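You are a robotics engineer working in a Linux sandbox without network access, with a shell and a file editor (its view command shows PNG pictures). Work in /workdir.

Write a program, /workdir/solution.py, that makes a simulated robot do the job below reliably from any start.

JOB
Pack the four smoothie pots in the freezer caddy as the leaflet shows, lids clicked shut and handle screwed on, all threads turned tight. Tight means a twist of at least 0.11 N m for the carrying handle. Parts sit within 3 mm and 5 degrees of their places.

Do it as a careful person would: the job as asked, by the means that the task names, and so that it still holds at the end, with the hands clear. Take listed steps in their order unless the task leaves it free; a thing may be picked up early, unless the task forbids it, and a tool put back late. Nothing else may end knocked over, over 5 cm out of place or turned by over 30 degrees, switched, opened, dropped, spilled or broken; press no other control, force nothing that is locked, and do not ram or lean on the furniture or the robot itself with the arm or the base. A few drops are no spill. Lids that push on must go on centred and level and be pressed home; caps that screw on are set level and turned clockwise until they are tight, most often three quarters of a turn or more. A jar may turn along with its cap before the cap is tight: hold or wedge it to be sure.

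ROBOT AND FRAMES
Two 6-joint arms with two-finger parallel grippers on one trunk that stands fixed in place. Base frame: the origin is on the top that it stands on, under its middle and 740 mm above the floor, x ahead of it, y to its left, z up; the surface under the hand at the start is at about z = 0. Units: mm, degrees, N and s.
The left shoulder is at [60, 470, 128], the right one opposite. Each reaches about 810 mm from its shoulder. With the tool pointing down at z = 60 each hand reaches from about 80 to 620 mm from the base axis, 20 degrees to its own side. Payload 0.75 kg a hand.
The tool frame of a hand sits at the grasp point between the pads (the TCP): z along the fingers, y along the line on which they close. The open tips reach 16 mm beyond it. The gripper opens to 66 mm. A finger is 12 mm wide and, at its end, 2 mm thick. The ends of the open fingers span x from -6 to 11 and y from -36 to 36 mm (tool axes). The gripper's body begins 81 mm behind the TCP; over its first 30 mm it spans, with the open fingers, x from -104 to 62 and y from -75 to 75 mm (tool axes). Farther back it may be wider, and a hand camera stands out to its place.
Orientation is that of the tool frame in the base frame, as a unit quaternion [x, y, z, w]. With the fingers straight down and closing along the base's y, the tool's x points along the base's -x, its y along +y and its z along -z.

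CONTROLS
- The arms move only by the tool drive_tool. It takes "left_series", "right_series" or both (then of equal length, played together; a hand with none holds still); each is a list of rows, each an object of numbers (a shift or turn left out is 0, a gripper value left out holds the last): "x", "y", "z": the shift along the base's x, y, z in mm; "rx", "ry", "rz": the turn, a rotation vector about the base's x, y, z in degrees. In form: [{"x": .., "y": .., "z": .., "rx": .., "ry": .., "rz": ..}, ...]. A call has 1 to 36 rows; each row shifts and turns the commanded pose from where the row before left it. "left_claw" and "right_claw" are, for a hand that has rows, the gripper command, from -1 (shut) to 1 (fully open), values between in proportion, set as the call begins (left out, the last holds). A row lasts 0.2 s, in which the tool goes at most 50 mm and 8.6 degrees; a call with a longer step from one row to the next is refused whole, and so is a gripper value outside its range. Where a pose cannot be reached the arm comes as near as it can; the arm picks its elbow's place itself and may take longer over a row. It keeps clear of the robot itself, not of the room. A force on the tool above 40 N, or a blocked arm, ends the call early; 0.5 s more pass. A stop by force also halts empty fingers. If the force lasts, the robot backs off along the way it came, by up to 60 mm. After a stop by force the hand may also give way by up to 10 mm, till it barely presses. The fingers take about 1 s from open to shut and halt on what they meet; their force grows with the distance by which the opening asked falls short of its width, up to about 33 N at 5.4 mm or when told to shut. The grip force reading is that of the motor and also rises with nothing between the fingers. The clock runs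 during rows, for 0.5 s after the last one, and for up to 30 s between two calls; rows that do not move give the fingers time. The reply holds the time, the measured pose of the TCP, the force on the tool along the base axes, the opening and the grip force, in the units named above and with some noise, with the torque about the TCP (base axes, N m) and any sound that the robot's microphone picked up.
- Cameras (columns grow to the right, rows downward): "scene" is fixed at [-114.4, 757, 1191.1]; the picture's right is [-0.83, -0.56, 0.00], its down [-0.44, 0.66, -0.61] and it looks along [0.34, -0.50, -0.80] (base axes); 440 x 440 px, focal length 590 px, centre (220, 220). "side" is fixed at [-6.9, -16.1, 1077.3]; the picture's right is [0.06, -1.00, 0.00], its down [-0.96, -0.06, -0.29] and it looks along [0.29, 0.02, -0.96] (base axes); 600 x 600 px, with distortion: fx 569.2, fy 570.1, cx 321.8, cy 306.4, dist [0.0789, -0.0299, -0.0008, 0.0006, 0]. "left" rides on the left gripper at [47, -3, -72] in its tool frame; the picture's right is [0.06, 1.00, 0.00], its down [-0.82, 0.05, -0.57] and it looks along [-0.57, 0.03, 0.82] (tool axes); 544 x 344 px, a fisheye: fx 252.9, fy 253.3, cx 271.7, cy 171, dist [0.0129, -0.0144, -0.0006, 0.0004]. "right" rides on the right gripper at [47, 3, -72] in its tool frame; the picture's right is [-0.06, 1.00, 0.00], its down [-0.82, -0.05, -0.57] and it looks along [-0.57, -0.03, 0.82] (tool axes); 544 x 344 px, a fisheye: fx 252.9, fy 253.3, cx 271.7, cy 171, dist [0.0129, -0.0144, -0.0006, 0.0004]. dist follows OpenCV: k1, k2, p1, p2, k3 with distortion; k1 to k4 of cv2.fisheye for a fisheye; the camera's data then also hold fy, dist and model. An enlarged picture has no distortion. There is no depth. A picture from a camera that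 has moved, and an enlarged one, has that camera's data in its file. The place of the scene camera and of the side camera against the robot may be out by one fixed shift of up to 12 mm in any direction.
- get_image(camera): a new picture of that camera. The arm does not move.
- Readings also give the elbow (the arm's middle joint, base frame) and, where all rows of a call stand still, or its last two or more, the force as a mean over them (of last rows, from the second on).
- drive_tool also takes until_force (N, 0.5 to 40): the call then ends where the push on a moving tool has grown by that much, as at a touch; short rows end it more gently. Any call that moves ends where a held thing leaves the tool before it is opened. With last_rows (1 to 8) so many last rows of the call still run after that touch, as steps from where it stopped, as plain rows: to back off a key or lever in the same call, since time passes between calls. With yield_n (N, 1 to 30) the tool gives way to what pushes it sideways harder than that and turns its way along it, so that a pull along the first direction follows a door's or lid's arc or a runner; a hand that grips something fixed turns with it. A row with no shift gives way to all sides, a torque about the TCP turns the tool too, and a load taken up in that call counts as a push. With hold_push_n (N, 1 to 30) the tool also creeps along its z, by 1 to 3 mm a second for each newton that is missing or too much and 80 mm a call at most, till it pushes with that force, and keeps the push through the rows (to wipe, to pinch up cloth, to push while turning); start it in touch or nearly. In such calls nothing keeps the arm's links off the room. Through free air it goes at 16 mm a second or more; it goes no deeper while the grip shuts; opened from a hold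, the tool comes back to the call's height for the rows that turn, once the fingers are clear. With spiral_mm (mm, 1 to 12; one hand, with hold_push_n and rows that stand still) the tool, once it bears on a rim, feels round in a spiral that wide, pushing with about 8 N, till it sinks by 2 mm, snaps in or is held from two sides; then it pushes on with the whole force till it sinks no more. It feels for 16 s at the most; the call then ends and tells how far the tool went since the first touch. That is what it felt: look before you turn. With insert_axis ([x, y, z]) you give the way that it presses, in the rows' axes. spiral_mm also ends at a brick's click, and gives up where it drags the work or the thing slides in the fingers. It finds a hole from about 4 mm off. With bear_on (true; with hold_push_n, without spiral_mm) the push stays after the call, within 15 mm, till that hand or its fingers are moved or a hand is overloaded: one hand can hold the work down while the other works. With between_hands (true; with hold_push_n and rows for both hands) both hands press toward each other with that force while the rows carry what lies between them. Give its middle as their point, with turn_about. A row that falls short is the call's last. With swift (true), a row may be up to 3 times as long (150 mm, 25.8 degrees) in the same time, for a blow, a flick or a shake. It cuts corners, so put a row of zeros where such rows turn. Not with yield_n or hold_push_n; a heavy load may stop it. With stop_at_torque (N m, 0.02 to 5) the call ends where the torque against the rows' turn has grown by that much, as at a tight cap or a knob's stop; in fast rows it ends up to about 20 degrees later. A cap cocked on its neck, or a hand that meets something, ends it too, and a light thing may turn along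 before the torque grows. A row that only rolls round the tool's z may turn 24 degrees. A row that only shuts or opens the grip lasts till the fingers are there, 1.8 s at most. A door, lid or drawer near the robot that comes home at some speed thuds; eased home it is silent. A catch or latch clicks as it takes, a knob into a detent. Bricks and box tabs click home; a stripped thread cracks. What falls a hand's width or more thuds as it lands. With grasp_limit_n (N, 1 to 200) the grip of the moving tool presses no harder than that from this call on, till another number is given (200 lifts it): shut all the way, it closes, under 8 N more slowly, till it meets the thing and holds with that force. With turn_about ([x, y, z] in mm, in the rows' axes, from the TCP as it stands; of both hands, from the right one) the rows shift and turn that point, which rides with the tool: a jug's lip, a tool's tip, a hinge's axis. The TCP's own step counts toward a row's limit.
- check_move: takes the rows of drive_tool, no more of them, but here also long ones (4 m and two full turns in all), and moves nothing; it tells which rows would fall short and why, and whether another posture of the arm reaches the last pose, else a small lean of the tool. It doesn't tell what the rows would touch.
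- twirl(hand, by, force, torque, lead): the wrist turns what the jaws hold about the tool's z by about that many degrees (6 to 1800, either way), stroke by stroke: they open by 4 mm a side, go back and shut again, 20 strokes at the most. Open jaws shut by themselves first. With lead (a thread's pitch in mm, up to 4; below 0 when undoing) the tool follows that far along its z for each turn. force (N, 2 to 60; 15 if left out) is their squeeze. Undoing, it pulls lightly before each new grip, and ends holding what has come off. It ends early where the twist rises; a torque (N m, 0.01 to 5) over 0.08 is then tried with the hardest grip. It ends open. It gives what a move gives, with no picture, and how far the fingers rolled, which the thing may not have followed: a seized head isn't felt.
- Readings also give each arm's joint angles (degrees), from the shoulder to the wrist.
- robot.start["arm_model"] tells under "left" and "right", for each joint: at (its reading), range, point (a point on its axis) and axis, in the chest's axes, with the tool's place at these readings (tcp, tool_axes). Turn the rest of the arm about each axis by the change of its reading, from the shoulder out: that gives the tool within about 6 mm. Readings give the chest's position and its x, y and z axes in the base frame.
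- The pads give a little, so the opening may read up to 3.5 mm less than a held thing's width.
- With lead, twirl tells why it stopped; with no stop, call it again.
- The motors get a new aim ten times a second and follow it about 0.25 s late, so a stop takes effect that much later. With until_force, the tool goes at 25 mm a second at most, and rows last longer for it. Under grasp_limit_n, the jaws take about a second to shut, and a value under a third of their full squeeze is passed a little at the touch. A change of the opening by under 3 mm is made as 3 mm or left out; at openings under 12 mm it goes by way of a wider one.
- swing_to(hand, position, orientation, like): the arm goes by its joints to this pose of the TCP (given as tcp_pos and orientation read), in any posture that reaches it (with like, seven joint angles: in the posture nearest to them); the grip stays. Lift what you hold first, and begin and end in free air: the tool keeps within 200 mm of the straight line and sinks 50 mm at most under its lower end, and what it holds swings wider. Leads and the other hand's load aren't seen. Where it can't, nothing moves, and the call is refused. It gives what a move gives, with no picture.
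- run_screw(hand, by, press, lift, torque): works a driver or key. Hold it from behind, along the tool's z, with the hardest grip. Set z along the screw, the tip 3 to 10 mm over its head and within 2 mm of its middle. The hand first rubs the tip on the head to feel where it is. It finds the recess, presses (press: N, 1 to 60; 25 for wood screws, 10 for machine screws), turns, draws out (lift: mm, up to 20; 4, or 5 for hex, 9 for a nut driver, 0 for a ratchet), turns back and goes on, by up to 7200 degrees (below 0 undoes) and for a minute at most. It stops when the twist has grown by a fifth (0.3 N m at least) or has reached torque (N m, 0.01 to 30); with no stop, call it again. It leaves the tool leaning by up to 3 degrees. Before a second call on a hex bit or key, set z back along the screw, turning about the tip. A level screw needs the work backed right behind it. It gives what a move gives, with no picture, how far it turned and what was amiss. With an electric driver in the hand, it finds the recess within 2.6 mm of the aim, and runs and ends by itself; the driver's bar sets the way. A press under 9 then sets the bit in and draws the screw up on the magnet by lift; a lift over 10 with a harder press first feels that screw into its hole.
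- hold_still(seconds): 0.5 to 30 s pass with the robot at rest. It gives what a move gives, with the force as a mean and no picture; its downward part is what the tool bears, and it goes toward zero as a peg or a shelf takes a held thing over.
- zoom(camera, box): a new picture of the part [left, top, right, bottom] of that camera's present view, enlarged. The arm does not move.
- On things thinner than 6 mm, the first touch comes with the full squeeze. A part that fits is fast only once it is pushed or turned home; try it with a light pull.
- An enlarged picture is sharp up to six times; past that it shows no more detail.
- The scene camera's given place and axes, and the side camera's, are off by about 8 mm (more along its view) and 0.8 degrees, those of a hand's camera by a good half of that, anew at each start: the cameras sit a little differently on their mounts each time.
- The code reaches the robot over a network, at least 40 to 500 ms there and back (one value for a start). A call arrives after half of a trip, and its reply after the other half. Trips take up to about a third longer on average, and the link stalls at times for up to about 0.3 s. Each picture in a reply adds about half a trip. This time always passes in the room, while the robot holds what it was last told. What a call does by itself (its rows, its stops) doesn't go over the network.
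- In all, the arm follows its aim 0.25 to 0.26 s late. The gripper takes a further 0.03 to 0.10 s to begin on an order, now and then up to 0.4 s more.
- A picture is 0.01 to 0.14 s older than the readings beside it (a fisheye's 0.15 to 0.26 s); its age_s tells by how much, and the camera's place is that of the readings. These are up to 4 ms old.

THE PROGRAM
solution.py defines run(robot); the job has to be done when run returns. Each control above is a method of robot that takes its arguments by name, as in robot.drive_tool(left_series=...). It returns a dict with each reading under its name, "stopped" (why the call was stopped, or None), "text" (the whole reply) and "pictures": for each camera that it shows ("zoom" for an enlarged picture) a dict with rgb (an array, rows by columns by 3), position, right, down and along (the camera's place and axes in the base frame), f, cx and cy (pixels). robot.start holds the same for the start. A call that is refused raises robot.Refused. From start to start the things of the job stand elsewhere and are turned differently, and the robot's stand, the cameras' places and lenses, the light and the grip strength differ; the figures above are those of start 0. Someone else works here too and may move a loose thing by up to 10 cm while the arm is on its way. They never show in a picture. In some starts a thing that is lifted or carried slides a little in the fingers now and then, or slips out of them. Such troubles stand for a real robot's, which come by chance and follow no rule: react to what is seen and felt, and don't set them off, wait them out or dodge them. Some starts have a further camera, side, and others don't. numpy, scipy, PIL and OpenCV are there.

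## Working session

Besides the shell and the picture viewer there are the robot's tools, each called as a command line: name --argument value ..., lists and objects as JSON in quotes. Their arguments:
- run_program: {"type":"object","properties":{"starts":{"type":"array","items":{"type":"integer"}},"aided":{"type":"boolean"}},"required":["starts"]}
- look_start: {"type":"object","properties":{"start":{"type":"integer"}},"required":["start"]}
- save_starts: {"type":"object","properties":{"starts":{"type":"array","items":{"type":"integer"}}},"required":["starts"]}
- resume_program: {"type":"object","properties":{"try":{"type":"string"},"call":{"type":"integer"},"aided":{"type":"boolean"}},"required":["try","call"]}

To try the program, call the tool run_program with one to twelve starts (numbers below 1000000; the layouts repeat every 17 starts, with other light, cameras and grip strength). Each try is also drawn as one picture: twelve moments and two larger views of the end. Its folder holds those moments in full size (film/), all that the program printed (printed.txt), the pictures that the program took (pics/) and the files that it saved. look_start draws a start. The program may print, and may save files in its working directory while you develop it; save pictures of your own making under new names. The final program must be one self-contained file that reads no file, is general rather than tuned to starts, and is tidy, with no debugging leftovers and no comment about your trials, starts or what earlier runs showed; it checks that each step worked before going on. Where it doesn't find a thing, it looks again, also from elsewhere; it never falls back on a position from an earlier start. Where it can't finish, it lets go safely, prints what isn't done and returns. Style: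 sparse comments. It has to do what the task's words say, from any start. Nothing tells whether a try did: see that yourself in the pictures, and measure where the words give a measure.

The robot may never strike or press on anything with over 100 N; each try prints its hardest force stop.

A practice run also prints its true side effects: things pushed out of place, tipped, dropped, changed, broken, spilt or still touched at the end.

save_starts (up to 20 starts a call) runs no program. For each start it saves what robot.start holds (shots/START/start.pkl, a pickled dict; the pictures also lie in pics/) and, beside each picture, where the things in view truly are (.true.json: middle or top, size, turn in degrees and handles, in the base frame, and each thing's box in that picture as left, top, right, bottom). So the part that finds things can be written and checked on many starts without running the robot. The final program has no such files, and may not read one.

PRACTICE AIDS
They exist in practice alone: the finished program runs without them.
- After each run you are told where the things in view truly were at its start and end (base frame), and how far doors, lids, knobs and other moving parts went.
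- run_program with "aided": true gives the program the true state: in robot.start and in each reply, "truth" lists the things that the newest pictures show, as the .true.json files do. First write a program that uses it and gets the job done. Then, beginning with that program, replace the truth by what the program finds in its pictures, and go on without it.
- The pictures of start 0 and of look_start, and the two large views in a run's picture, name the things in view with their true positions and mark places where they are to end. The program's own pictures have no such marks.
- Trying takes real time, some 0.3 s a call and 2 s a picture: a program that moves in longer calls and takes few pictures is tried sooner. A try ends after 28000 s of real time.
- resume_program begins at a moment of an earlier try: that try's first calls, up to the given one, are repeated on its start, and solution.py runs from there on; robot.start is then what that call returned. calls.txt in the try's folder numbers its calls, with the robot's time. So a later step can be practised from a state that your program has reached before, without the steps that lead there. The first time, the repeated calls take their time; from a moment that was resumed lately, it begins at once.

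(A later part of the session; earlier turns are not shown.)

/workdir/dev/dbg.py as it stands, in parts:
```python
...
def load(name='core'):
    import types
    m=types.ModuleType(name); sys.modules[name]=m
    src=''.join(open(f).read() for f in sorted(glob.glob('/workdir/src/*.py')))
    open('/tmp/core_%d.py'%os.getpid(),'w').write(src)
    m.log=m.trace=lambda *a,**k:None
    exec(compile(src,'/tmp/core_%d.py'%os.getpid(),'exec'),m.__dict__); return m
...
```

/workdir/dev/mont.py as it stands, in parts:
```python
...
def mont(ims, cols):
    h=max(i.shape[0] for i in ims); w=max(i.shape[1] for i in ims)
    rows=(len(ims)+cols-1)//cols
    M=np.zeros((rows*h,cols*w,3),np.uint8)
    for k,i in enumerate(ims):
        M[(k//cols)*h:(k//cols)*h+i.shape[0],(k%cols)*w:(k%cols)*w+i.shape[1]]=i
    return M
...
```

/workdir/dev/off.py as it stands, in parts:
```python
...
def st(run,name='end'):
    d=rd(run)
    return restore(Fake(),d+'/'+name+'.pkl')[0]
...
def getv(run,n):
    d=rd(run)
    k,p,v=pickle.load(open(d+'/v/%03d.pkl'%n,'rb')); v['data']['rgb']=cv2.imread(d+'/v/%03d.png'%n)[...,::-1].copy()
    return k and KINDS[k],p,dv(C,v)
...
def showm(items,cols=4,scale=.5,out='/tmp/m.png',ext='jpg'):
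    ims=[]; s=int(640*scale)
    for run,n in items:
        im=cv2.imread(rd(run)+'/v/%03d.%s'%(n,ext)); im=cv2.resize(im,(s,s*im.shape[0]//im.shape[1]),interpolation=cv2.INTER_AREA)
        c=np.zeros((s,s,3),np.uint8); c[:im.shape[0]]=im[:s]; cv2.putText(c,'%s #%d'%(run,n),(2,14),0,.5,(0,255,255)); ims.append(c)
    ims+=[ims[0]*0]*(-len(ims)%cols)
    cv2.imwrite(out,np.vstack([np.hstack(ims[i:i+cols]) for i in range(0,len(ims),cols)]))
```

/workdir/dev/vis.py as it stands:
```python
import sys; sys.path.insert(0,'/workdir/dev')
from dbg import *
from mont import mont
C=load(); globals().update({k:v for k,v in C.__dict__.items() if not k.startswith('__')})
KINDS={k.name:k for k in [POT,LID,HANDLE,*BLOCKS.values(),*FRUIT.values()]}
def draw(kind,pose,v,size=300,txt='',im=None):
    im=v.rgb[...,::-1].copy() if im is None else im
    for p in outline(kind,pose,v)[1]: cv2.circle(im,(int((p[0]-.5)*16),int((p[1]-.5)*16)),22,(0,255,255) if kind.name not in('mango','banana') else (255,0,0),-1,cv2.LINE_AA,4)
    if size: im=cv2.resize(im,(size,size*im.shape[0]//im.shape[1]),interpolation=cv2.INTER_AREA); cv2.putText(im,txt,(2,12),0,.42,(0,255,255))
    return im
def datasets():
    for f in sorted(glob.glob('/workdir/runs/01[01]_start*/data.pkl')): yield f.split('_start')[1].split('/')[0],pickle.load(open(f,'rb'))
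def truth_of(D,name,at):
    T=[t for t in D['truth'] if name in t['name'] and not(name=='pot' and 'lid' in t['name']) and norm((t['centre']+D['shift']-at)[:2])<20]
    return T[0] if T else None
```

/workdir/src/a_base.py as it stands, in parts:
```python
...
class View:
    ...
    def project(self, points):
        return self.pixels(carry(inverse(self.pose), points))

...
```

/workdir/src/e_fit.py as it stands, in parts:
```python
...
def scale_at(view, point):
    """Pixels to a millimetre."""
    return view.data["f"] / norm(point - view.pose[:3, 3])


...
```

```bash
cd /workdir; grep -vE "inspect|in hand|above|gripped|caddy" runs/029_start0/out.txt | cut -c1-260 | tail -42; grep -E "DROP|FAILED|TROUBLE|Trouble" runs/029_start17/out.txt | cut -c11-140 | sort -s -k1,1 -k2,2 -k4,4 -k5,5
```

```text
   0 === STEP 0 calibrating the arms t=0 real 0
  31 calibrated [0.54 0.29 0.36 0.12 0.88 0.45 0.33 0.35 0.42 0.31 0.64 0.52] [253.93   7.94   0.  ]
  31 === STEP 1 finding the parts t=63 real 52
  76 stock [('handle', array([568., 459.])), ('lid', array([262., 183.])), ('lid', array([208., 366.])), ('lid', array([199., 267.])), ('lid', array([340., 387.])), ('spinach block', array([ 241., -192.])), ('carrot block', array([ 304., -315.])), ('raspberry 
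  86 end []
 106 PROBE 0 0.0 [(20, np.float64(20.7)), (22, np.float64(21.7)), (24, np.float64(24.0)), (26, np.float64(25.9)), (28, np.float64(27.8)), (30, np.float64(29.6)), (32, np.float64(31.7)), (34, np.float64(35.0)), (36, np.float64(36.9)), (38, np.float64(37.7)), (4
 126 PROBE 14 13.3 [(12, np.float64(11.7)), (14, np.float64(15.0)), (16, np.float64(15.0)), (18, np.float64(17.6)), (20, np.float64(19.9)), (22, np.float64(22.3)), (24, np.float64(23.9)), (26, np.float64(26.4)), (28, np.float64(26.6)), (30, np.float64(26.8)), 
 145 PROBE 24 23.5 [(6, np.float64(7.8)), (8, np.float64(8.5)), (10, np.float64(8.6)), (12, np.float64(12.5)), (14, np.float64(14.9)), (16, np.float64(16.4)), (18, np.float64(17.7)), (20, np.float64(18.1)), (22, np.float64(18.1)), (24, np.float64(18.4))] [-0.7
 165 PROBE 31 29.9 [(2, np.float64(3.4)), (4, np.float64(3.8)), (6, np.float64(7.8)), (8, np.float64(9.2)), (10, np.float64(9.1)), (12, np.float64(12.8)), (14, np.float64(13.1)), (16, np.float64(13.4)), (18, np.float64(13.5)), (20, np.float64(13.6))] [ 0.9 -1.
 184 PROBE 35 30.1 [(0, np.float64(1.9)), (2, np.float64(3.2)), (4, np.float64(3.8)), (6, np.float64(7.9)), (8, np.float64(7.5)), (10, np.float64(11.2)), (12, np.float64(12.6)), (14, np.float64(13.0)), (16, np.float64(13.2)), (18, np.float64(13.1))] [ 2.3 -1.9
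 201 PROBE 39 30.6 [(0, np.float64(1.7)), (2, np.float64(2.1)), (4, np.float64(5.8)), (6, np.float64(6.5)), (8, np.float64(9.6)), (10, np.float64(10.5)), (12, np.float64(11.8)), (14, np.float64(12.4)), (16, np.float64(12.5)), (18, np.float64(12.7))] [ 3.1 -3.4
 216 FAILED Traceback (most recent call last):
  File "/workdir/dev/dropx.py", line 51, in play2
    for case in cases: trial(J,thing,under,*case)
                       ~~~~~^^^^^^^^^^^^^^^^^^^^^
  File "/workdir/dev/dropx.py", line 13, in trial
    J.pick(grip,thing,pose); w0=arm.width
    ~~~~~~^^^^^^^^^^^^^^^^^
  File "/tmp/core_6459.py", line 1399, in pick
    raise Trouble("the %s is no longer where it was" % kind.name)
core.Trouble: the carrot block is no longer where it was

D Traceback (most recent call last):
Trouble("a pose is out of the %s arm's reach" % arm.side)
banana plain 0 13 1.5 move [ 2.5  -0.59] off [ 0.67 -0.8 ] share 0.65 held [ 0.1  -0.03 19.72] #19
banana plain 0 13 1.5 move [ 0.18 -0.54] off [-0.5  -0.46] share 0.42 held [-0.43  0.   19.25] #31
banana plain 0 13 1.5 move [0.4  0.15] off [ 0.58 -0.78] share 0.50 held [-0.01  0.01 19.55] #43
banana plain 0 13 1.5 move [0.34 0.07] off [ 0.15 -1.09] share 0.56 held [ 0.07  0.01 18.95] #55
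banana plain 0 13 1.5 move [0.97 0.57] off [ 1.07 -0.43] share 0.52 held [-0.3   0.   18.37] #67
banana plain 0 13 1.5 move [0.24 0.56] off [ 0.3  -0.95] share 0.52 held [-0.51 -0.01 19.04] #79
banana plain 0 13 3 move [2.74 0.55] off [-1.5 -0.4] share 0.74 held [-0.77  0.02 17.99] #22
banana plain 0 13 3 move [ 3.2  -0.03] off [0.77 0.1 ] share 0.61 held [ 0.48 -0.01 19.65] #34
banana plain 0 13 3 move [3.51 0.65] off [ 1.18 -0.37] share 0.61 held [ 0.52 -0.02 19.65] #46
banana plain 0 13 3 move [2.49 0.47] off [ 0.84 -0.06] share 0.61 held [ 0.08  0.01 18.76] #58
banana plain 0 13 3 move [2.07 0.52] off [ 0.07 -1.17] share 0.52 held [-0.44  0.   20.  ] #70
banana plain 0 13 3 move [1.38 0.54] off [-0.37 -0.57] share 0.52 held [-0.87 -0.   19.43] #82
banana plain 0 21 -1.5 move [-0.63 -0.31] off [ 0.4  -0.86] share 0.55 held [ 0.64 -0.06 19.97] #25
banana plain 0 21 -1.5 move [-0.42 -0.47] off [-0.49 -0.76] share 0.52 held [-0.3  -0.03 19.52] #37
banana plain 0 21 -1.5 move [-2.62 -0.56] off [ 0.69 -1.08] share 0.56 held [ 0.11 -0.04 19.19] #49
banana plain 0 21 -1.5 move [-0.68  0.33] off [ 0.74 -0.9 ] share 0.52 held [ 0.09 -0.02 20.3 ] #61
banana plain 0 21 -1.5 move [-0.63  0.13] off [ 0.27 -1.1 ] share 0.51 held [-0.27 -0.02 19.3 ] #73
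banana plain 0 21 -1.5 move [-3.79 -0.26] off [ 0.17 -1.22] share 0.43 held [-0.09 -0.01 18.17] #85
banana plain 0 21 1.5 move [ 0.22 -0.11] off [ 0.41 -0.79] share 0.82 held [ 0.78  0.   19.52] #16
banana plain 0 21 1.5 move [ 2.1  -0.95] off [ 0.7  -0.62] share 0.59 held [ 0.6  -0.05 18.41] #28
banana plain 0 21 1.5 move [0.41 0.17] off [ 0.16 -1.11] share 0.53 held [-0.16 -0.06 19.95] #40
banana plain 0 21 1.5 move [ 0.47 -0.38] off [-0.72 -1.28] share 0.56 held [-0.23 -0.01 19.37] #52
banana plain 0 21 1.5 move [ 4.88 -1.61] off [ 0.49 -0.77] share 0.46 held [-0.12 -0.04 19.61] #64
banana plain 0 21 1.5 move [ 1.83 -0.19] off [-0.04 -1.18] share 0.53 held [-0.3  0.  19.9] #76
le: a pose is out of the right arm's reach
```

```bash
cd /workdir; sed -n '/STEP 4 /,$p' runs/024_start3/out.txt | cut -c1-190 | head -48; echo; sed -n '/^  8[0-9] end/,$p' runs/029_start17/out.txt | head -24 | cut -c1-170; grep -B8 "#146" runs/028_start0/out.txt | cut -c1-170
```

```text
 146 === STEP 4 pot in the pink well t=282 real 283
 148   inspect pot 0.84 [343.76 321.09  38.  ] tilt 0.3 #20
 150   inspect pot 0.81 [343.8  321.11  38.16] tilt 0.3 #21
 150 plan pot direct 0.08495566755303363 ('left', 0) relay inf False
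 152   above 0.09 [ 1.4  -3.2   0.74  0.01  0.03  0.04] #22
 152 TROUBLE the pot is no longer where it was
 158   caddy 410 415 [ 0.29  0.15 -0.01  0.09 -0.03  0.01]
 160   inspect pot 0.1 [345.35 312.43  33.23] tilt 9.4 #23
 166 search pot False [(array([352., 265.]), 1.31), (array([394., 179.]), 0.41), (array([412., 405.]), 0.4), (array([348., 165.]), 0.36)]
 168   inspect pot 0.82 [351.88 265.44  38.22] tilt 0.4 #24
 170   inspect pot 0.8 [352.   265.35  38.25] tilt 0.5 #25
 170 plan pot direct 0.08497356266078832 ('left', 0) relay inf False
 172   above 0.84 [-0.39  0.2   0.02 -0.04 -0.11  0.  ] #26
 177   gripped [ 0.64  0.07  0.87 -0.28 -0.23  0.15] w 51.6 [ 35.56   8.3  112.58  -0.32  57.19  -1.5 ]
 180   in hand 0.58 [-0.47  0.08 -0.56  0.22 -0.26  0.06] #27
 180   caddy 316 339 [-0.39 -0.47  0.21 -0.04  0.11 -0.02]
 180   load at [ 0.65  2.76 83.33] TRUE [ 1.  3. 84.]
 183   in hand 0.64 [-0.36  0.14 -0.57  0.06 -0.03  0.03] #28
 183   caddy 264 277 [-0.16  0.3   0.23 -0.01  0.07 -0.03]
 183   load at [ 1.1   0.68 25.51] TRUE [ 2.  0. 26.]
 186   in hand 0.64 [-0.46  0.17 -0.49  0.06 -0.13  0.02] #29
 186   caddy 261 276 [ 0.05 -0.22  0.18 -0.04  0.07  0.  ]
 186   load at [ 0.36  0.16 25.22] TRUE [ 1.  0. 25.]
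 186   lined up [-0.3   0.4   0.28 -0.15 -0.24  0.05] [58.04 21.91 85.56 -0.03 70.91 18.36]
 190   in hand 0.67 [-0.6   0.17 -0.49 -0.09 -0.58  0.07] #30
 190   caddy 253 273 [ 0.11 -0.17  0.1  -0.1   0.09 -0.01]
 190   load at [ 0.72  0.45 17.59] TRUE [ 1.  0. 18.]
 197   caddy 334 349 [ 0.12  0.52  0.23  0.12 -0.    0.02]
 197   seated pot 0.21 [-1.45 -0.69 -0.51] tilt 1.4 arm frame [-1.6   0.17] left 0 TRUE [-2. -3.  8.] #31
 197 TROUBLE the pot is not in its place
 203   caddy 400 415 [0.28 0.29 0.24 0.14 0.   0.06]
 205   caddy 333 351 [-0.36 -0.39  0.04  0.12  0.02 -0.07]
 205   seated pot 0.2 [-1.84 -0.59 -0.51] tilt 0.8 arm frame [-1.88  0.46] left 0 TRUE [-2. -3.  8.] #32
 207   inspect pot 0.38 [292.3   91.11  47.37] tilt 1.3 #33
 213 search pot False [(array([390., -78.]), 0.86), (array([324., -74.]), 0.55), (array([270., 162.]), 0.5), (array([316., 164.]), 0.46)]
 216   inspect pot 0.33 [392.48 -83.96  28.64] tilt 90.1 #34
 218   inspect pot 0.29 [324.12 -81.26  27.13] tilt 90.1 #35
 221   inspect pot 0.31 [272.75 165.    33.24] tilt 87.3 #36
 267 search pot True [(array([ 302., -154.]), 0.63), (array([-26., 352.]), 0.48), (array([406., -76.]), 0.47), (array([452., 390.]), 0.44)]
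 270   inspect pot 0.17 [ 303.66 -153.82   33.81] tilt 96.4 #37
 273   inspect pot 0.22 [-19.33 355.14  35.69] tilt 91.3 #38
 276   inspect pot 0.32 [409.91 -77.87  37.65] tilt 8.7 #39
 276 TROUBLE the pot was not found
 282   caddy 400 404 [ 0.6  -0.26  0.45  0.01  0.07  0.02]
 284   caddy 225 232 [ 0.06  0.77  1.16 -0.03 -0.01  0.  ]
 284   seated pot 0.22 [-1.14  0.01  1.25] tilt 1.8 arm frame [1.04 0.45] right 0 TRUE [-2. -3.  8.] #40
 287   inspect pot 0.37 [291.71  90.04  45.85] tilt 1.8 #41
 293 search pot False [(array([390., -78.]), 0.83), (array([326., -76.]), 0.51), (array([270., 162.]), 0.49), (array([316., 162.]), 0.45)]

  84 end []
  87   inspect raspberry block 0.94 [ 470.31 -182.56   20.05] tilt 0.2 #6
  89   inspect raspberry block 0.9 [ 470.79 -182.56   19.48] tilt 0.9 #7
  92   inspect strawberry 0.8 [ 424.39 -292.92   19.52] tilt 4.5 #8
  94   inspect strawberry 0.67 [ 426.37 -294.39   14.61] tilt 133.9 #9
  94 FAILED Traceback (most recent call last):
  File "/workdir/dev/dropx.py", line 51, in play2
    for case in cases: trial(J,thing,under,*case)
                       ~~~~~^^^^^^^^^^^^^^^^^^^^^
  File "/workdir/dev/dropx.py", line 13, in trial
    J.pick(grip,thing,pose); w0=arm.width
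    ~~~~~~^^^^^^^^^^^^^^^^^
  File "/tmp/core_6467.py", line 1394, in pick
    self.travel(arm, self.raised(arm, tool, tool[2, 3] + clear + 18), grip.opening)
                     ~~~~~~~~~~~^^^^^^^^^^^^^^^^^^^^^^^^^^^^^^^^^^^^
  File "/tmp/core_6467.py", line 1067, in raised
    raise Trouble("a pose is out of the %s arm's reach" % arm.side)
core.Trouble: a pose is out of the right arm's reach

 100   inspect spinach block 0.93 [ 240.91 -193.53   19.01] tilt 1.0 #10
 102   inspect spinach block 0.88 [ 241.03 -193.36   19.26] tilt 0.8 #11
 105   inspect banana 0.98 [ 349.78 -226.55   20.27] tilt 0.1 #12
 107   inspect banana 0.89 [ 350.05 -226.5    20.03] tilt 0.6 #13
 109   above 0.97 [ 0.11 -0.2   0.26 -0.   -0.01 -0.13] #14
 728   inspect raspberry block 0.92 [ 470.96 -182.53   20.22] tilt 0.4 #140
 730   inspect raspberry block 0.9 [ 471.23 -182.56   19.72] tilt 0.5 #141
 733   inspect strawberry 0.77 [ 425.22 -293.07   19.06] tilt 5.2 #142
 735   inspect strawberry 0.79 [ 424.85 -292.58   21.09] tilt 2.6 #143
 737   above 0.81 [-0.48  0.02  0.43  0.   -0.    0.02] #144
 742   gripped [ 0.38  0.   -0.68 -0.08 -0.51 -0.09] w 26.0 [ 25.68  19.41 103.36  -0.81  59.17   3.  ]
 749   SLID [ 2.94  1.3  -8.89 -0.03 -0.01  0.05]
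 749   in hand 0.49 [0. 0. 0. 0. 0. 0.] #145
 752 DROP strawberry plain 0 27 0 move [ 3.38 -0.7 ] off [-3.08 -0.21] share 0.47 held [-3.47 -0.14 17.22] #146
```

```bash
cd /workdir; python - <<'E'
import sys; sys.path.insert(0,'/workdir/dev')
from off import *
showm([((29,17),8),((29,17),9),(28,143),(28,145),((24,3),30),((24,3),31),((24,3),33),((24,2),43)],cols=4,scale=.6)
E
```

```text
(no output)
```

View /tmp/m.png

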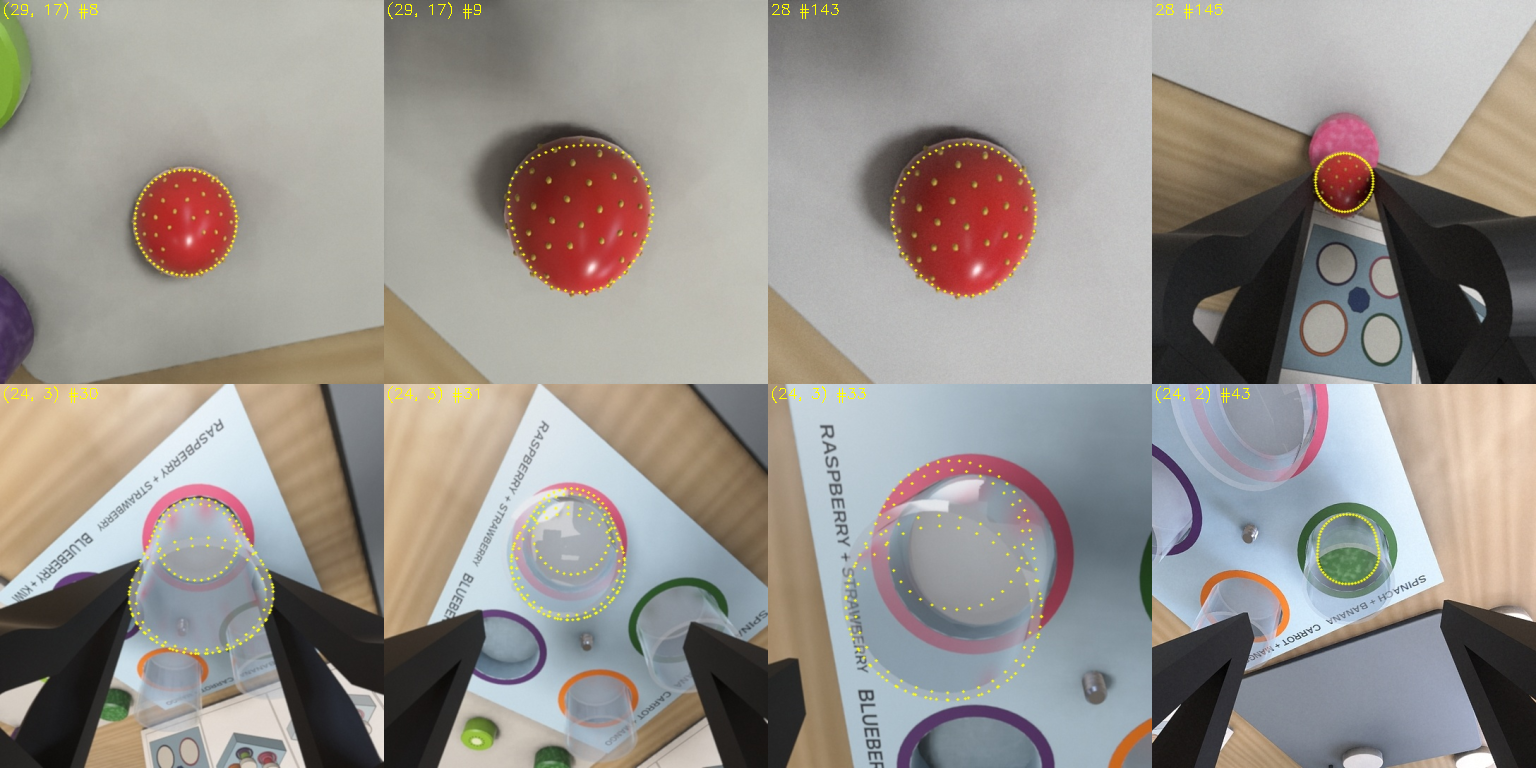

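```bash
cd /workdir; python - <<'E'
import json,glob
for s in range(17):
    seen={}
    for f in glob.glob('shots/%d/pics/*.true.json'%s):
        for t in json.load(open(f))['things']: seen[(t['name'],tuple(t['centre']))]=t
    print(s,[(n.split()[-2][:5]+n.split()[-1][:3],[int(x) for x in c],t['tilt']) for (n,c),t in seen.items() if t['tilt']>2],[ (c,t['size']) for (n,c),t in seen.items() if 'straw' in n])
E
grep -h "strawberry" runs/0{1,2}*/out.txt | grep -c inspect; for f in runs/0*/out.txt; do grep -H "inspect strawberry" $f | cut -c1-130; done | head -40; cat dev/shape3.py; ls runs/01[01]_*/data.pkl
```

```text
0 [('bluebblo', [437, -370, 16], 18), ('potlid', [209, 365, 13], 13), ('potlid', [199, 265, 11], 10)] [((420.0, -296.0, 22.0), [29.0, 28.0, 27.0])]
1 [('potlid', [207, 376, 10], 8)] [((350.0, -365.0, 22.0), [29.0, 28.0, 27.0])]
2 [('carroblo', [479, -96, 17], 19)] [((374.0, -284.0, 22.0), [29.0, 28.0, 27.0])]
3 [('carroblo', [263, -315, 18], 24), ('hullestr', [218, -185, 17], 28)] [((218.0, -185.0, 17.0), [29.0, 28.0, 27.0])]
4 [('carroblo', [427, -261, 17], 23), ('mangocub', [170, -166, 16], 22), ('raspbblo', [170, -243, 16], 18), ('bluebblo', [409, -368, 17], 21)] [((350.0, -274.0, 22.0), [29.0, 28.0, 27.0])]
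5 [('kiwichu', [169, -251, 14], 20)] [((243.0, -311.0, 22.0), [29.0, 28.0, 27.0])]
6 [('spinablo', [224, -384, 17], 23), ('bananchu', [499, -345, 14], 90), ('bluebblo', [477, -417, 16], 19)] [((297.0, -354.0, 22.0), [29.0, 28.0, 27.0])]
7 [('bananchu', [483, -399, 16], 22), ('carroblo', [478, -227, 17], 21), ('raspbblo', [482, -301, 16], 17), ('potlid', [202, 330, 12], 11), ('potlid', [202, 239, 12], 11)] [((410.0, -324.0, 22.0), [29.0, 28.0, 27.0])]
8 [('raspbblo', [343, -318, 17], 21)] [((377.0, -242.0, 22.0), [29.0, 28.0, 27.0])]
9 [('carroblo', [398, -110, 16], 18), ('hullestr', [317, -399, 10], 130)] [((317.0, -399.0, 10.0), [29.0, 28.0, 27.0])]
10 [('raspbblo', [217, -229, 16], 16), ('potlid', [202, 316, 12], 11)] [((338.0, -308.0, 22.0), [29.0, 28.0, 27.0])]
11 [('bluebblo', [481, -344, 16], 18)] [((324.0, -370.0, 22.0), [29.0, 28.0, 27.0])]
12 [('raspbblo', [380, -317, 17], 22), ('bluebblo', [479, -265, 16], 19), ('potlid', [197, 351, 11], 10)] [((306.0, -305.0, 22.0), [29.0, 28.0, 27.0])]
13 [('spinablo', [272, -415, 18], 24), ('bananchu', [201, -348, 14], 90)] [((293.0, -349.0, 22.0), [29.0, 28.0, 27.0])]
14 [('hullestr', [482, -352, 17], 29), ('potlid', [361, 408, 14], 15), ('potlid', [229, 417, 11], 10)] [((482.0, -352.0, 17.0), [29.0, 28.0, 27.0])]
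15 [('freezpot', [449, 276, 36], 15), ('mangocub', [165, -169, 15], 26), ('raspbblo', [172, -222, 17], 20), ('bluebblo', [364, -366, 17], 23), ('potlid', [221, 408, 14], 15)] [((399.0, -262.0, 22.0), [29.0, 28.0, 27.0])]
16 [('freezpot', [498, 315, 37], 16), ('bananchu', [300, -322, 16], 23), ('bluebblo', [390, -319, 17], 19), ('potlid', [236, 446, 13], 14)] [((325.0, -261.0, 22.0), [29.0, 28.0, 27.0])]
16
runs/014_start1/out.txt: 482   inspect strawberry 0.82 [ 344.12 -362.97   20.82] tilt 4.4 #43
runs/014_start1/out.txt: 484   inspect strawberry 0.75 [ 344.53 -362.63   20.94] tilt 3.0 #44
runs/015_start1/out.txt: 654   inspect strawberry 0.81 [ 344.6  -362.82   20.22] tilt 7.0 #25
runs/015_start1/out.txt: 656   inspect strawberry 0.77 [ 344.62 -362.57   21.27] tilt 1.9 #26
runs/019_start0/out.txt: 410   inspect strawberry 0.77 [ 425.86 -293.22   17.86] tilt 6.8 #82
runs/019_start0/out.txt: 412   inspect strawberry 0.77 [ 425.15 -293.02   20.89] tilt 1.5 #83
runs/024_start1/out.txt: 552   inspect strawberry 0.82 [ 344.52 -362.77   19.54] tilt 8.5 #102
runs/024_start1/out.txt: 554   inspect strawberry 0.71 [ 346.58 -363.96   14.35] tilt 136.0 #103
runs/024_start1/out.txt: 579   inspect strawberry 0.78 [ 391.7  -458.08   19.18] tilt 6.2 #106
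runs/024_start1/out.txt: 581   inspect strawberry 0.73 [ 392.27 -457.95   16.61] tilt 14.5 #107
runs/024_start2/out.txt: 645   inspect strawberry 0.88 [ 369.09 -284.02   20.52] tilt 6.4 #103
runs/024_start2/out.txt: 647   inspect strawberry 0.8 [ 369.18 -283.71   21.11] tilt 4.3 #104
runs/028_start0/out.txt: 733   inspect strawberry 0.77 [ 425.22 -293.07   19.06] tilt 5.2 #142
runs/028_start0/out.txt: 735   inspect strawberry 0.79 [ 424.85 -292.58   21.09] tilt 2.6 #143
runs/029_start17/out.txt:  92   inspect strawberry 0.8 [ 424.39 -292.92   19.52] tilt 4.5 #8
runs/029_start17/out.txt:  94   inspect strawberry 0.67 [ 426.37 -294.39   14.61] tilt 133.9 #9
from shape import *
ims=[]
k=HANDLE
bh=lambda x:[lathe((x[0]-x[1],53),(x[0],53-x[1]),(x[0],x[2]),(x[3],x[4])),lathe((x[3],x[4]),(x[3],x[5])),lathe((x[3],x[5]),(x[6],x[7]),(x[6],x[8]))]
x0=[18,2.5,32,7,24,-30,10,-37,-53]; I=[]; k.pieces=bh(x0)
for n,D in datasets():
    for name,at,vs in D['close']:
        if name=='handle' and n not in('9',):
            vs=[dv(C,d) for d in vs]; v=vs[0]
            g=np.array([[np.r_[at[:2],12]+yawed(a)@[r,0,0] for r in range(18,84,4)] for a in range(0,360,3)])
            a=3*ndimage.uniform_filter1d(likeness(k,sample(v.tones,v.project(g))).mean(1),3,mode='wrap').argmax()
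            h=frame(yawed(a)@turn([0,-85,0]),np.r_[at[:2],18]+yawed(a)@[40,0,0])
            p,s=fit(k,vs[:1],h,search=8,reaches=(6,4,3,2,1.2,.7,.5)); p,s2=fit(k,vs,p,reaches=(6,4,3,2,1.2,.7,.5)); print(n,a,s,s2,p[:3,3],angle_between(p[:3,2],UP)); I.append([k,vs,p,0])
x,I=shapefit(['handle'],bh,x0,I,False,6)
for i in I:
    p,s=fit(k,i[1],i[2]); print(s,[fit(k,[v],p)[1] for v in i[1]],'low knob',carry(p,[0,0,40])[2]-x[0],'low socket',carry(p,[0,0,-50])[2]-x[6])
for i in I[:2]: ims+=[draw(k,i[2],v,450) for v in i[1]]
cv2.imwrite('m1.png',mont(ims,4))
runs/010_start13/data.pkl
runs/010_start9/data.pkl
runs/011_start15/data.pkl
runs/011_start16/data.pkl
runs/011_start19/data.pkl
runs/011_start6/data.pkl
```

```bash
cd /workdir; cat dev/shape.py; python - <<'E'
import sys; sys.path.insert(0,'/workdir/dev')
from off import *
ims=[]
def crop(v,at,h=22):
    c=v.project(np.array(at,float)); s=h*scale_at(v,np.array(at,float))
    M=np.array([[150/s,0,150-c[0]*150/s],[0,150/s,150-c[1]*150/s]]); return cv2.warpAffine(v.rgb[...,::-1],M,(300,300),flags=cv2.INTER_CUBIC)
for n,D in datasets():
    for name,at,vs in D['close']:
        if 'straw' in name and n in('9','13'):
            for d in vs: ims.append(crop(dv(C,d),[*at[:2],12 if n=='9' else 21]))
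for r,n in [((24,1),102),((24,1),103),((24,1),106),((24,1),107),((24,2),103),((24,2),104),(28,147),(28,148),(28,149),((24,2),112),((24,2),110)]:
    k,p,v=getv(r,n); ims.append(crop(v,p[:3,3]))
cv2.imwrite('/tmp/m.png',mont(ims,5))
E
```

```text
from vis import *
from scipy.spatial import ConvexHull
def hulld(uv,pts):
    h=uv[cv2.convexHull(uv.astype(np.float32),returnPoints=False)[:,0]]; e=np.roll(h,-1,0)-h; n=unit(np.c_[e[:,1],-e[:,0]]); n*=np.sign(((h-h.mean(0))*n).sum(1))[:,None]
    ok=norm(e)>1e-3
    return ((pts[:,None]-h[ok])*n[ok]).sum(-1).max(1)
def shapefit(names,build,x0,inst=None,upright=True,iters=2):
    I=[]
    for n,D in datasets():
        for name,at,vs in D['close']:
            t=truth_of(D,name,at)
            if name in names and len(vs)==2 and (inst is None and t and t['tilt']==0): I.append([KINDS[name],[dv(C,d) for d in vs],frame(pos=at),t['centre'][2]])
    I=(inst or I)[:10]; x=np.array(x0,float)
    for it in range(iters):
        E=[]
        for i in I:
            k=i[0]; k.pieces=build(x); vs=i[1]
            if it==0 and inst is None: i[2]=max((fit(k,vs[:1],moved(i[2],rotation=UP*a),search=8,spread=(9,9,9,1,1,20)) for a in((0,30,60) if k.square else (0,))),key=lambda r:r[1])[0]
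            i[2],s=fit(k,vs,i[2],spread=(9,9,9,.3,.3,20) if upright else (9,9,9,20,20,20)); e=[]
            for v in vs:
                p,s=fit(k,[v],i[2]); _,uv,nm=outline(k,p,v); sc=scale_at(v,p[:3,3])
                if k is POT: uv,nm=uv[:64],nm[:64]
                ed,g=find_edges(edge_image(k,v),v.free,uv,nm,.8*sc,.004); e.append((ed[g],sc))
            E.append(e)
        def f(w):
            pcs=build(w[:len(x)]); r=[(w[:len(x)]-x0)*.1]
            for i,e,u in zip(I,E,w[len(x):].reshape(-1,9)):
                p=moved(i[2],u[:3],u[3:6]); r.append(u[6:]/.25*.3); r.append(u[3:6]*.02)
                if upright: r.append(p[:2,2]*57*.6)
                for j,(v,(ed,sc)) in enumerate(zip(i[1],e)):
                    q=moved(p,u[6:]*(j-.5)); r.append(np.min([hulld(v.project(carry(q,pc)),ed) for pc in pcs],0)/sc)
            return np.concatenate(r)
        R=least_squares(f,np.r_[x,np.zeros(9*len(I))],loss='soft_l1',f_scale=.15,max_nfev=8,diff_step=None); x=R.x[:len(x)]
        for i,u in zip(I,R.x[len(x):].reshape(-1,9)): i[2]=moved(i[2],u[:3],u[3:6])
    print(names,x,'rms',np.median(abs(R.fun)).round(3),'dz',np.mean([i[2][2,3]-i[3] for i in I]).round(2),flush=True); return x,I
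if __name__=='__main__':
    dr=lambda x:drum(x[0],x[1],x[2],x[3])
    shapefit(['lid'],dr,[59,12,.3,1.5]); shapefit(['pot'],lambda x:[lathe((x[0]/2,-x[2]/2),(x[1]/2,x[2]/2))],[53,53,62])
    shapefit(['spinach block','carrot block','raspberry block'],dr,[41,22,1.5,1.5]); shapefit(['kiwi'],dr,[32,18,1.5,1.5]); shapefit(['banana'],dr,[28,24,1.5,1.5])
    shapefit(['mango'],lambda x:cube(*x),[22,2])
```

View /tmp/m.png

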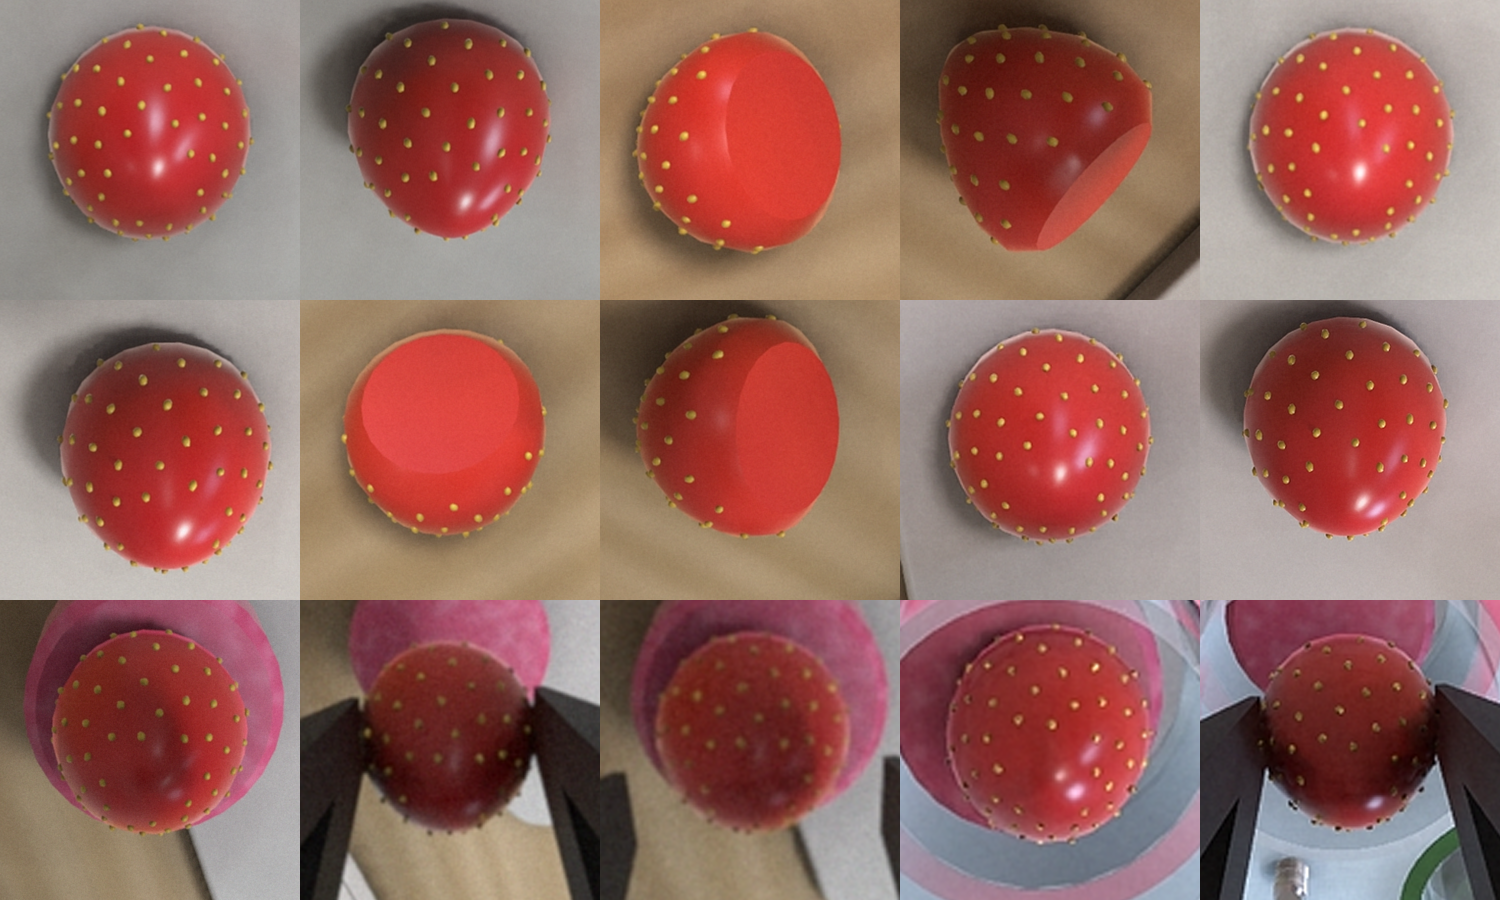

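```bash
cd /workdir; grep -n "handle" runs/024_start1/out.txt | head -3 | cut -c1-200; sed -n '/STEP 22 /,$p' runs/024_start1/out.txt | grep -v "   caddy" | cut -c1-210 | head -64; sed -n '/STEP 18 /,$p' runs/024_start2/out.txt | cut -c1-330 | head -14
```

```text
5:  78 stock [('handle', array([448., 381.])), ('lid', array([196., 375.])), ('lid', array([130., 189.])), ('lid', array([340., 312.])), ('lid', array([250., 132.])), ('spinach block', array([ 337., -
6:  80   inspect handle 0.72 [425.85 349.57  18.09] tilt 90.6 #1
402: 803 === STEP 22 handle on the stud t=1431 real 1510
 803 === STEP 22 handle on the stud t=1431 real 1510
 806   inspect handle 0.79 [425.32 350.85  20.31] tilt 88.3 #148
 808   inspect handle 0.69 [425.52 350.64  19.24] tilt 90.1 #149
 808 plan handle direct inf False relay 5.587551708191807 ('left', 48, array([105.,  70.,  50.]), np.float64(0.00011459665254114654))
 810   above 0.79 [ 1.01  0.49 -0.61 -0.04  0.02  0.04] #150
 815   gripped [ 0.57 -0.67  0.56 -0.22 -0.32  0.26] w 12.9 [ 1.27 30.7  96.18 35.7  78.48 45.  ]
 820   in hand 0.65 [ 0.31  0.07  0.61 -0.17 -1.25  0.2 ] #151
 823   set down [ 0.54 -0.89 -0.39 -0.53 -0.38  0.58] [  75.3    47.32   62.69   19.    111.38 -155.1 ]
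 830   inspect handle 0.27 [104.66  68.92  47.15] tilt 0.8 #152
 838 search handle False [(array([115.,  38.]), 0.08), (array([105.,  90.]), 0.02), (array([71., 86.]), 0.0), (array([-79., -12.]), 0.0)]
 840   inspect handle 0.0 [78.53 42.53 17.22] tilt 93.2 #153
 842   inspect handle 0.09 [84.32 26.9   9.56] tilt 85.4 #154
 844   inspect handle 0.0 [71. 86. 50.] tilt 0.0 #155
 890 search handle True [(array([122.,  14.]), 0.03), (array([136., 188.]), 0.03), (array([132., -22.]), 0.02), (array([124., 152.]), 0.02)]
 892   inspect handle 0.0 [81.56 46.08 16.48] tilt 81.6 #156
 894   inspect handle 0.0 [105.14  81.52  27.53] tilt 79.1 #157
 897   inspect handle 0.0 [132. -22.  50.] tilt 0.0 #158
 897 TROUBLE the handle was not found
 906   inspect handle 0.41 [104.25  67.74  45.1 ] tilt 1.0 #159
 910   inspect handle 0.54 [105.28  69.21  49.09] tilt 0.3 #160
 910 plan handle direct 1.7746136741678042 ('right', 0) relay inf False
 913   above 0.51 [ 0.11 -1.54  0.29 -0.07 -0.07 -0.16] #161
 922   gripped [-0.59 -0.55  0.27  0.45  0.51 -0.25] w 34.2 [ 85.29  40.82  52.81  -1.5   85.2  -16.1 ]
 926   in hand 0.58 [-0.96  0.35 -0.19 -0.67 -0.39 -0.04] #162
 926   load at [ 1.67 -2.03 61.3 ]
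 932   in hand 0.55 [-0.89  0.29 -0.22 -0.66 -0.08 -0.01] #163
 932   load at [-0.72  1.   17.28]
 934   in hand 0.55 [-0.78  0.32 -0.25 -0.66 -0.33 -0.02] #164
 934   load at [ 0.73  0.03 16.24]
 936   in hand 0.54 [-0.83  0.28 -0.19 -0.66 -0.25 -0.01] #165
 936   load at [ 0.65 -0.1  16.38]
 938   in hand 0.6 [-0.87  0.32 -0.21 -0.64 -0.28 -0.03] #166
 938   load at [ 0.16  0.25 15.02]
 938   lined up [-0.07  0.4   1.1  -0.23  0.13  0.21] [56.86 36.02 51.68 -1.66 90.58  4.22]
 939   handle down 11 [ 0.36  0.51 -0.85  0.14 -0.06  0.14] [4.1 8.2 2.4]
 940   handle down 7 [-0.36 -0.06 -1.7   0.17 -0.06  0.16] [4.3 7.2 2.3]
 942   handle down 4 [-0.1  -0.09 -1.01 -0.01  0.04  0.11] [11.8 16.5  7.6]
 944   handle down 2 [ 0.74  0.99 -2.99  0.38 -0.21  0.11] [ 1.2 -0.2 -0.3]
 945   in hand 0.53 [-1.23  0.26 -0.21 -0.46 -1.16 -0.09] #167
 945   load at [ 1.26 -0.57  5.  ]
 948   stroke True [ 56.9   35.93  54.01  -1.8   88.09 158.1 ] 0.1 [ 1.6  0.  -1.4] 137.3926545049681
 954   seated handle 0.47 [-0.02  0.08  3.38] tilt 0.5 arm frame [ 0.06 -0.05] right 0 #168
 954 === STEP 23 handle turned tight t=1726 real 1826
 959   handle 0.44 [ 0.06 -0.2  88.27] #169
 961    text drive_tool ['right hand out of reach, approached as far as the arm can: row 8 (row 8: joint 6 at its end (1 is at the shoulder); short by 1.0 mm and 5.0 degrees)']
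 962    text drive_tool ['right hand out of reach, approached as far as the arm can: row 1 (row 1: joint 6 at its end (1 is at the shoulder); short by 3.0 mm and 7.0 degrees)']
 963    text drive_tool ['right hand out of reach, approached as far as the arm can: row 1 (row 1: joint 6 at its end (1 is at the shoulder); short by 3.0 mm and 7.0 degrees)']
 964    text drive_tool ['right hand out of reach, approached as far as the arm can: row 1 (row 1: joint 6 at its end (1 is at the shoulder); short by 3.0 mm and 7.0 degrees)']
 965    text drive_tool ['right hand out of reach, approached as far as the arm can: row 1 (row 1: joint 6 at its end (1 is at the shoulder); short by 3.0 mm and 7.0 degrees)']
 966    text drive_tool ['right hand out of reach, approached as far as the arm can: row 1 (row 1: joint 6 at its end (1 is at the shoulder); short by 3.0 mm and 7.0 degrees)']
 969    text drive_tool ['right hand out of reach, approached as far as the arm can: row 1 (row 1: joint 6 at its end (1 is at the shoulder); short by 2.0 mm and 7.0 degrees)']
 970    text drive_tool ['right hand out of reach, approached as far as the arm can: row 1 (row 1: joint 6 at its end (1 is at the shoulder); short by 1.0 mm and 4.0 degrees)']
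 970   stroke True [  56.39   35.21   55.01   -0.8    87.81 -173.8 ] -0.25 [13.  13.9  1.2] 138.67967535140542
 973    text drive_tool ['right hand out of reach, approached as far as the arm can: row 1 (row 1: joint 6 at its end (1 is at the shoulder); short by 4.0 mm and 6.0 degrees)']
 975   handle 0.48 [ 0.32  0.17 89.13] #170
 990    text drive_tool ['right hand out of reach, approached as far as the arm can: row 5 (row 5: joint 6 at its end (1 is at the shoulder); short by 1.0 mm and 4.0 degrees)']
 991    text drive_tool ['right hand out of reach, approached as far as the arm can: row 1 (row 1: joint 6 at its end (1 is at the shoulder); short by 1.0 mm and 4.0 degrees)']
 992    text drive_tool ['right hand out of reach, approached as far as the arm can: row 1 (row 1: joint 6 at its end (1 is at the shoulder); short by 1.0 mm and 4.0 degrees)']
 992   stroke True [ 55.37  35.51  54.79   1.59  87.89 175.1 ] -0.01 [-3.3 -0.6  4.7] 137.2329111957867
 995    text drive_tool ['right hand out of reach, approached as far as the arm can: row 1 (row 1: joint 6 at its end (1 is at the shoulder); short by 2.0 mm and 8.0 degrees)']
 996   handle 0.42 [-0.02  0.04 88.29] #171
 997    text drive_tool ['right hand out of reach, approached as far as the arm can: row 1 (row 1: joint 6 at its end (1 is at the shoulder); short by 1.0 mm and 6.0 degrees)']
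 999    text drive_tool ['right hand out of reach, approached as far as the arm can: row 33 (row 33: joint 6 at its end (1 is at the shoulder); short by 1.0 mm and 6.0 degrees)']
1000    text drive_tool ['right hand out of reach, approached as far as the arm can: row 1 (row 1: joint 6 at its end (1 is at the shoulder); short by 2.0 mm and 6.0 degrees)']
 802 === STEP 18 lid on the pink pot t=1446 real 1456
 804   inspect lid 0.85 [ 73.14 311.73   6.73] tilt 0.1 #134
 805    text drive_tool ["left hand out of reach, approached as far as the arm can: row 24 (row 24: the arm would meet the robot's body; short by 2.0 mm and 3.0 degrees)"]
 806    text drive_tool ["left hand out of reach, approached as far as the arm can: row 4 (row 4: the arm would meet the robot's body; short by 5.0 mm and 3.0 degrees)"]
 807   inspect lid 0.73 [ 72.6  311.39   5.5 ] tilt 1.9 #135
 807 plan lid direct 0.430962785640398 ('left', 0) relay inf False
 810   above 0.96 [ 0.14  0.16  0.26 -0.02  0.01  0.06] #136
 821 TROUBLE the fingers do not get round the lid
 828   caddy 283 348 [ 0.38 -0.37  0.25  0.06  0.03 -0.01]
 830   inspect lid 0.9 [ 73.2  311.72   5.94] tilt 0.3 #137
 832   inspect lid 0.9 [ 73.17 311.9    5.86] tilt 0.9 #138
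 832 plan lid direct 0.43707449704774265 ('left', 0) relay inf False
 834   above 0.97 [-0.29 -0.1   0.02 -0.02  0.01 -0.01] #139
 845 TROUBLE the fingers do not get round the lid
```

```bash
cd /workdir; python - <<'E'
import sys; sys.path.insert(0,'/workdir/dev')
from off import *
showm([((24,1),152),((24,1),159),((24,1),160),((24,1),161),((24,2),134),((24,2),135),((24,2),136),((24,3),41)],cols=4,scale=.6)
J=st((24,1)); 
for a in J.arms: print(a.side,a.axes[5]@a.home[:3,2],a.limits.T)
E
grep -n "" runs/024_start2/trace.txt | awk '$2>-200' | grep -E "^[0-9]+:l" | tail -22 | cut -c1-250 | awk '{print $1,"goal",$8,$9,$10,$11,$12,$13,"got",$20,$21,$22,$23,$24,$25,"F",$32,$33,$34}'
```

```text
left -0.9999996727972853 [[-175. -104.    2. -175. -105. -175.]
 [ 175.   70.  178.  175.  126.  175.]]
right 0.999999676166645 [[-175. -104.    2. -175. -105. -175.]
 [ 175.   70.  178.  175.  126.  175.]]
576:l goal 83.742 -21.108 155.42 3.248 45.809 -0.426 got 83.83 -20.696 152.0 0.029 51.796 -14.4 F 2.1 -1.1 -1.5
577:l goal 83.742 -21.108 155.42 3.248 45.809 -0.426 got 83.802 -20.811 151.863 0.102 51.683 -14.5 F 1.6 -4.2 1.3
578:l goal 83.742 -21.108 155.42 3.248 45.809 -0.426 got 83.713 -20.797 151.9 0.312 51.297 -14.7 F -0.8 -3.2 1.0
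579:l goal 83.742 -21.108 155.42 3.248 45.809 -0.426 got 83.919 -21.005 152.101 0.118 51.706 -14.4 F 2.0 -5.8 -2.4
580:l goal 83.742 -21.108 155.42 3.248 45.809 -0.426 got 83.907 -21.01 152.275 0.207 51.392 -14.1 F 1.9 -2.3 -1.5
581:l goal 83.994 -27.683 147.611 0.527 62.72 -14.704 got 84.885 -27.391 144.907 -2.716 67.095 -28.9 F -0.2 1.5 0.3
582:l goal 84.885 -29.062 142.842 -2.575 70.814 -29.289 got 86.503 -28.908 140.61 -6.095 74.117 -42.8 F -0.9 -2.8 -8.5
583:l goal 56.955 9.61 80.418 3.146 83.099 -0.064 got 56.786 12.336 73.32 0.893 90.696 -16.3 F -4.4 7.7 -7.0
584:l goal 73.084 -44.653 144.497 5.974 77.657 -46.582 got 77.406 -44.511 141.988 1.209 79.907 -57.6 F 1.0 -3.5 1.6
585:l goal 86.41 -46.603 155.256 1.715 61.532 7.869 got 85.703 -45.399 152.01 -0.296 65.908 -8.4 F 1.8 7.3 0.2
586:l goal 83.706 -27.482 151.924 3.192 55.686 -0.456 got 83.126 -26.882 148.828 0.427 60.6 -15.8 F 2.6 -3.3 -0.9
587:l goal 83.774 -24.156 154.01 3.23 50.268 -0.369 got 83.612 -23.677 150.849 0.411 55.811 -15.4 F -0.1 3.3 -6.4
588:l goal 83.774 -24.156 154.01 3.23 50.268 -0.369 got 83.993 -23.698 150.633 0.493 55.523 -15.0 F -0.8 -2.0 -2.5
589:l goal 83.774 -24.156 154.01 3.23 50.268 -0.369 got 84.082 -23.703 150.715 0.282 55.515 -14.7 F -2.4 -1.2 2.5
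590:l goal 83.774 -24.156 154.01 3.23 50.268 -0.369 got 83.319 -23.697 150.821 0.519 55.513 -15.5 F -2.0 1.3 -2.3
591:l goal 83.774 -21.623 155.261 3.249 46.485 -0.398 got 83.996 -21.304 151.892 0.196 52.198 -14.5 F 1.4 -6.4 -0.4
592:l goal 83.774 -21.176 155.458 3.253 45.84 -0.403 got 83.715 -20.604 152.203 0.314 51.307 -14.8 F 1.2 -5.3 -1.9
593:l goal 83.774 -21.176 155.458 3.253 45.84 -0.403 got 84.007 -20.704 152.201 0.207 51.405 -14.6 F 0.0 -5.3 -5.2
594:l goal 83.774 -21.176 155.458 3.253 45.84 -0.403 got 83.524 -21.099 152.216 0.322 51.611 -14.9 F 0.8 -5.1 1.7
595:l goal 83.774 -21.176 155.458 3.253 45.84 -0.403 got 83.709 -21.2 152.096 0.208 51.697 -14.7 F -2.0 -1.0 2.0
596:l goal 83.774 -21.176 155.458 3.253 45.84 -0.403 got 83.888 -20.507 151.884 0.289 51.895 -14.7 F 1.0 -6.4 -4.6
597:l goal 83.774 -21.176 155.458 3.253 45.84 -0.403 got 83.797 -20.994 152.119 0.397 51.608 -14.8 F -2.2 -1.9 1.1
```

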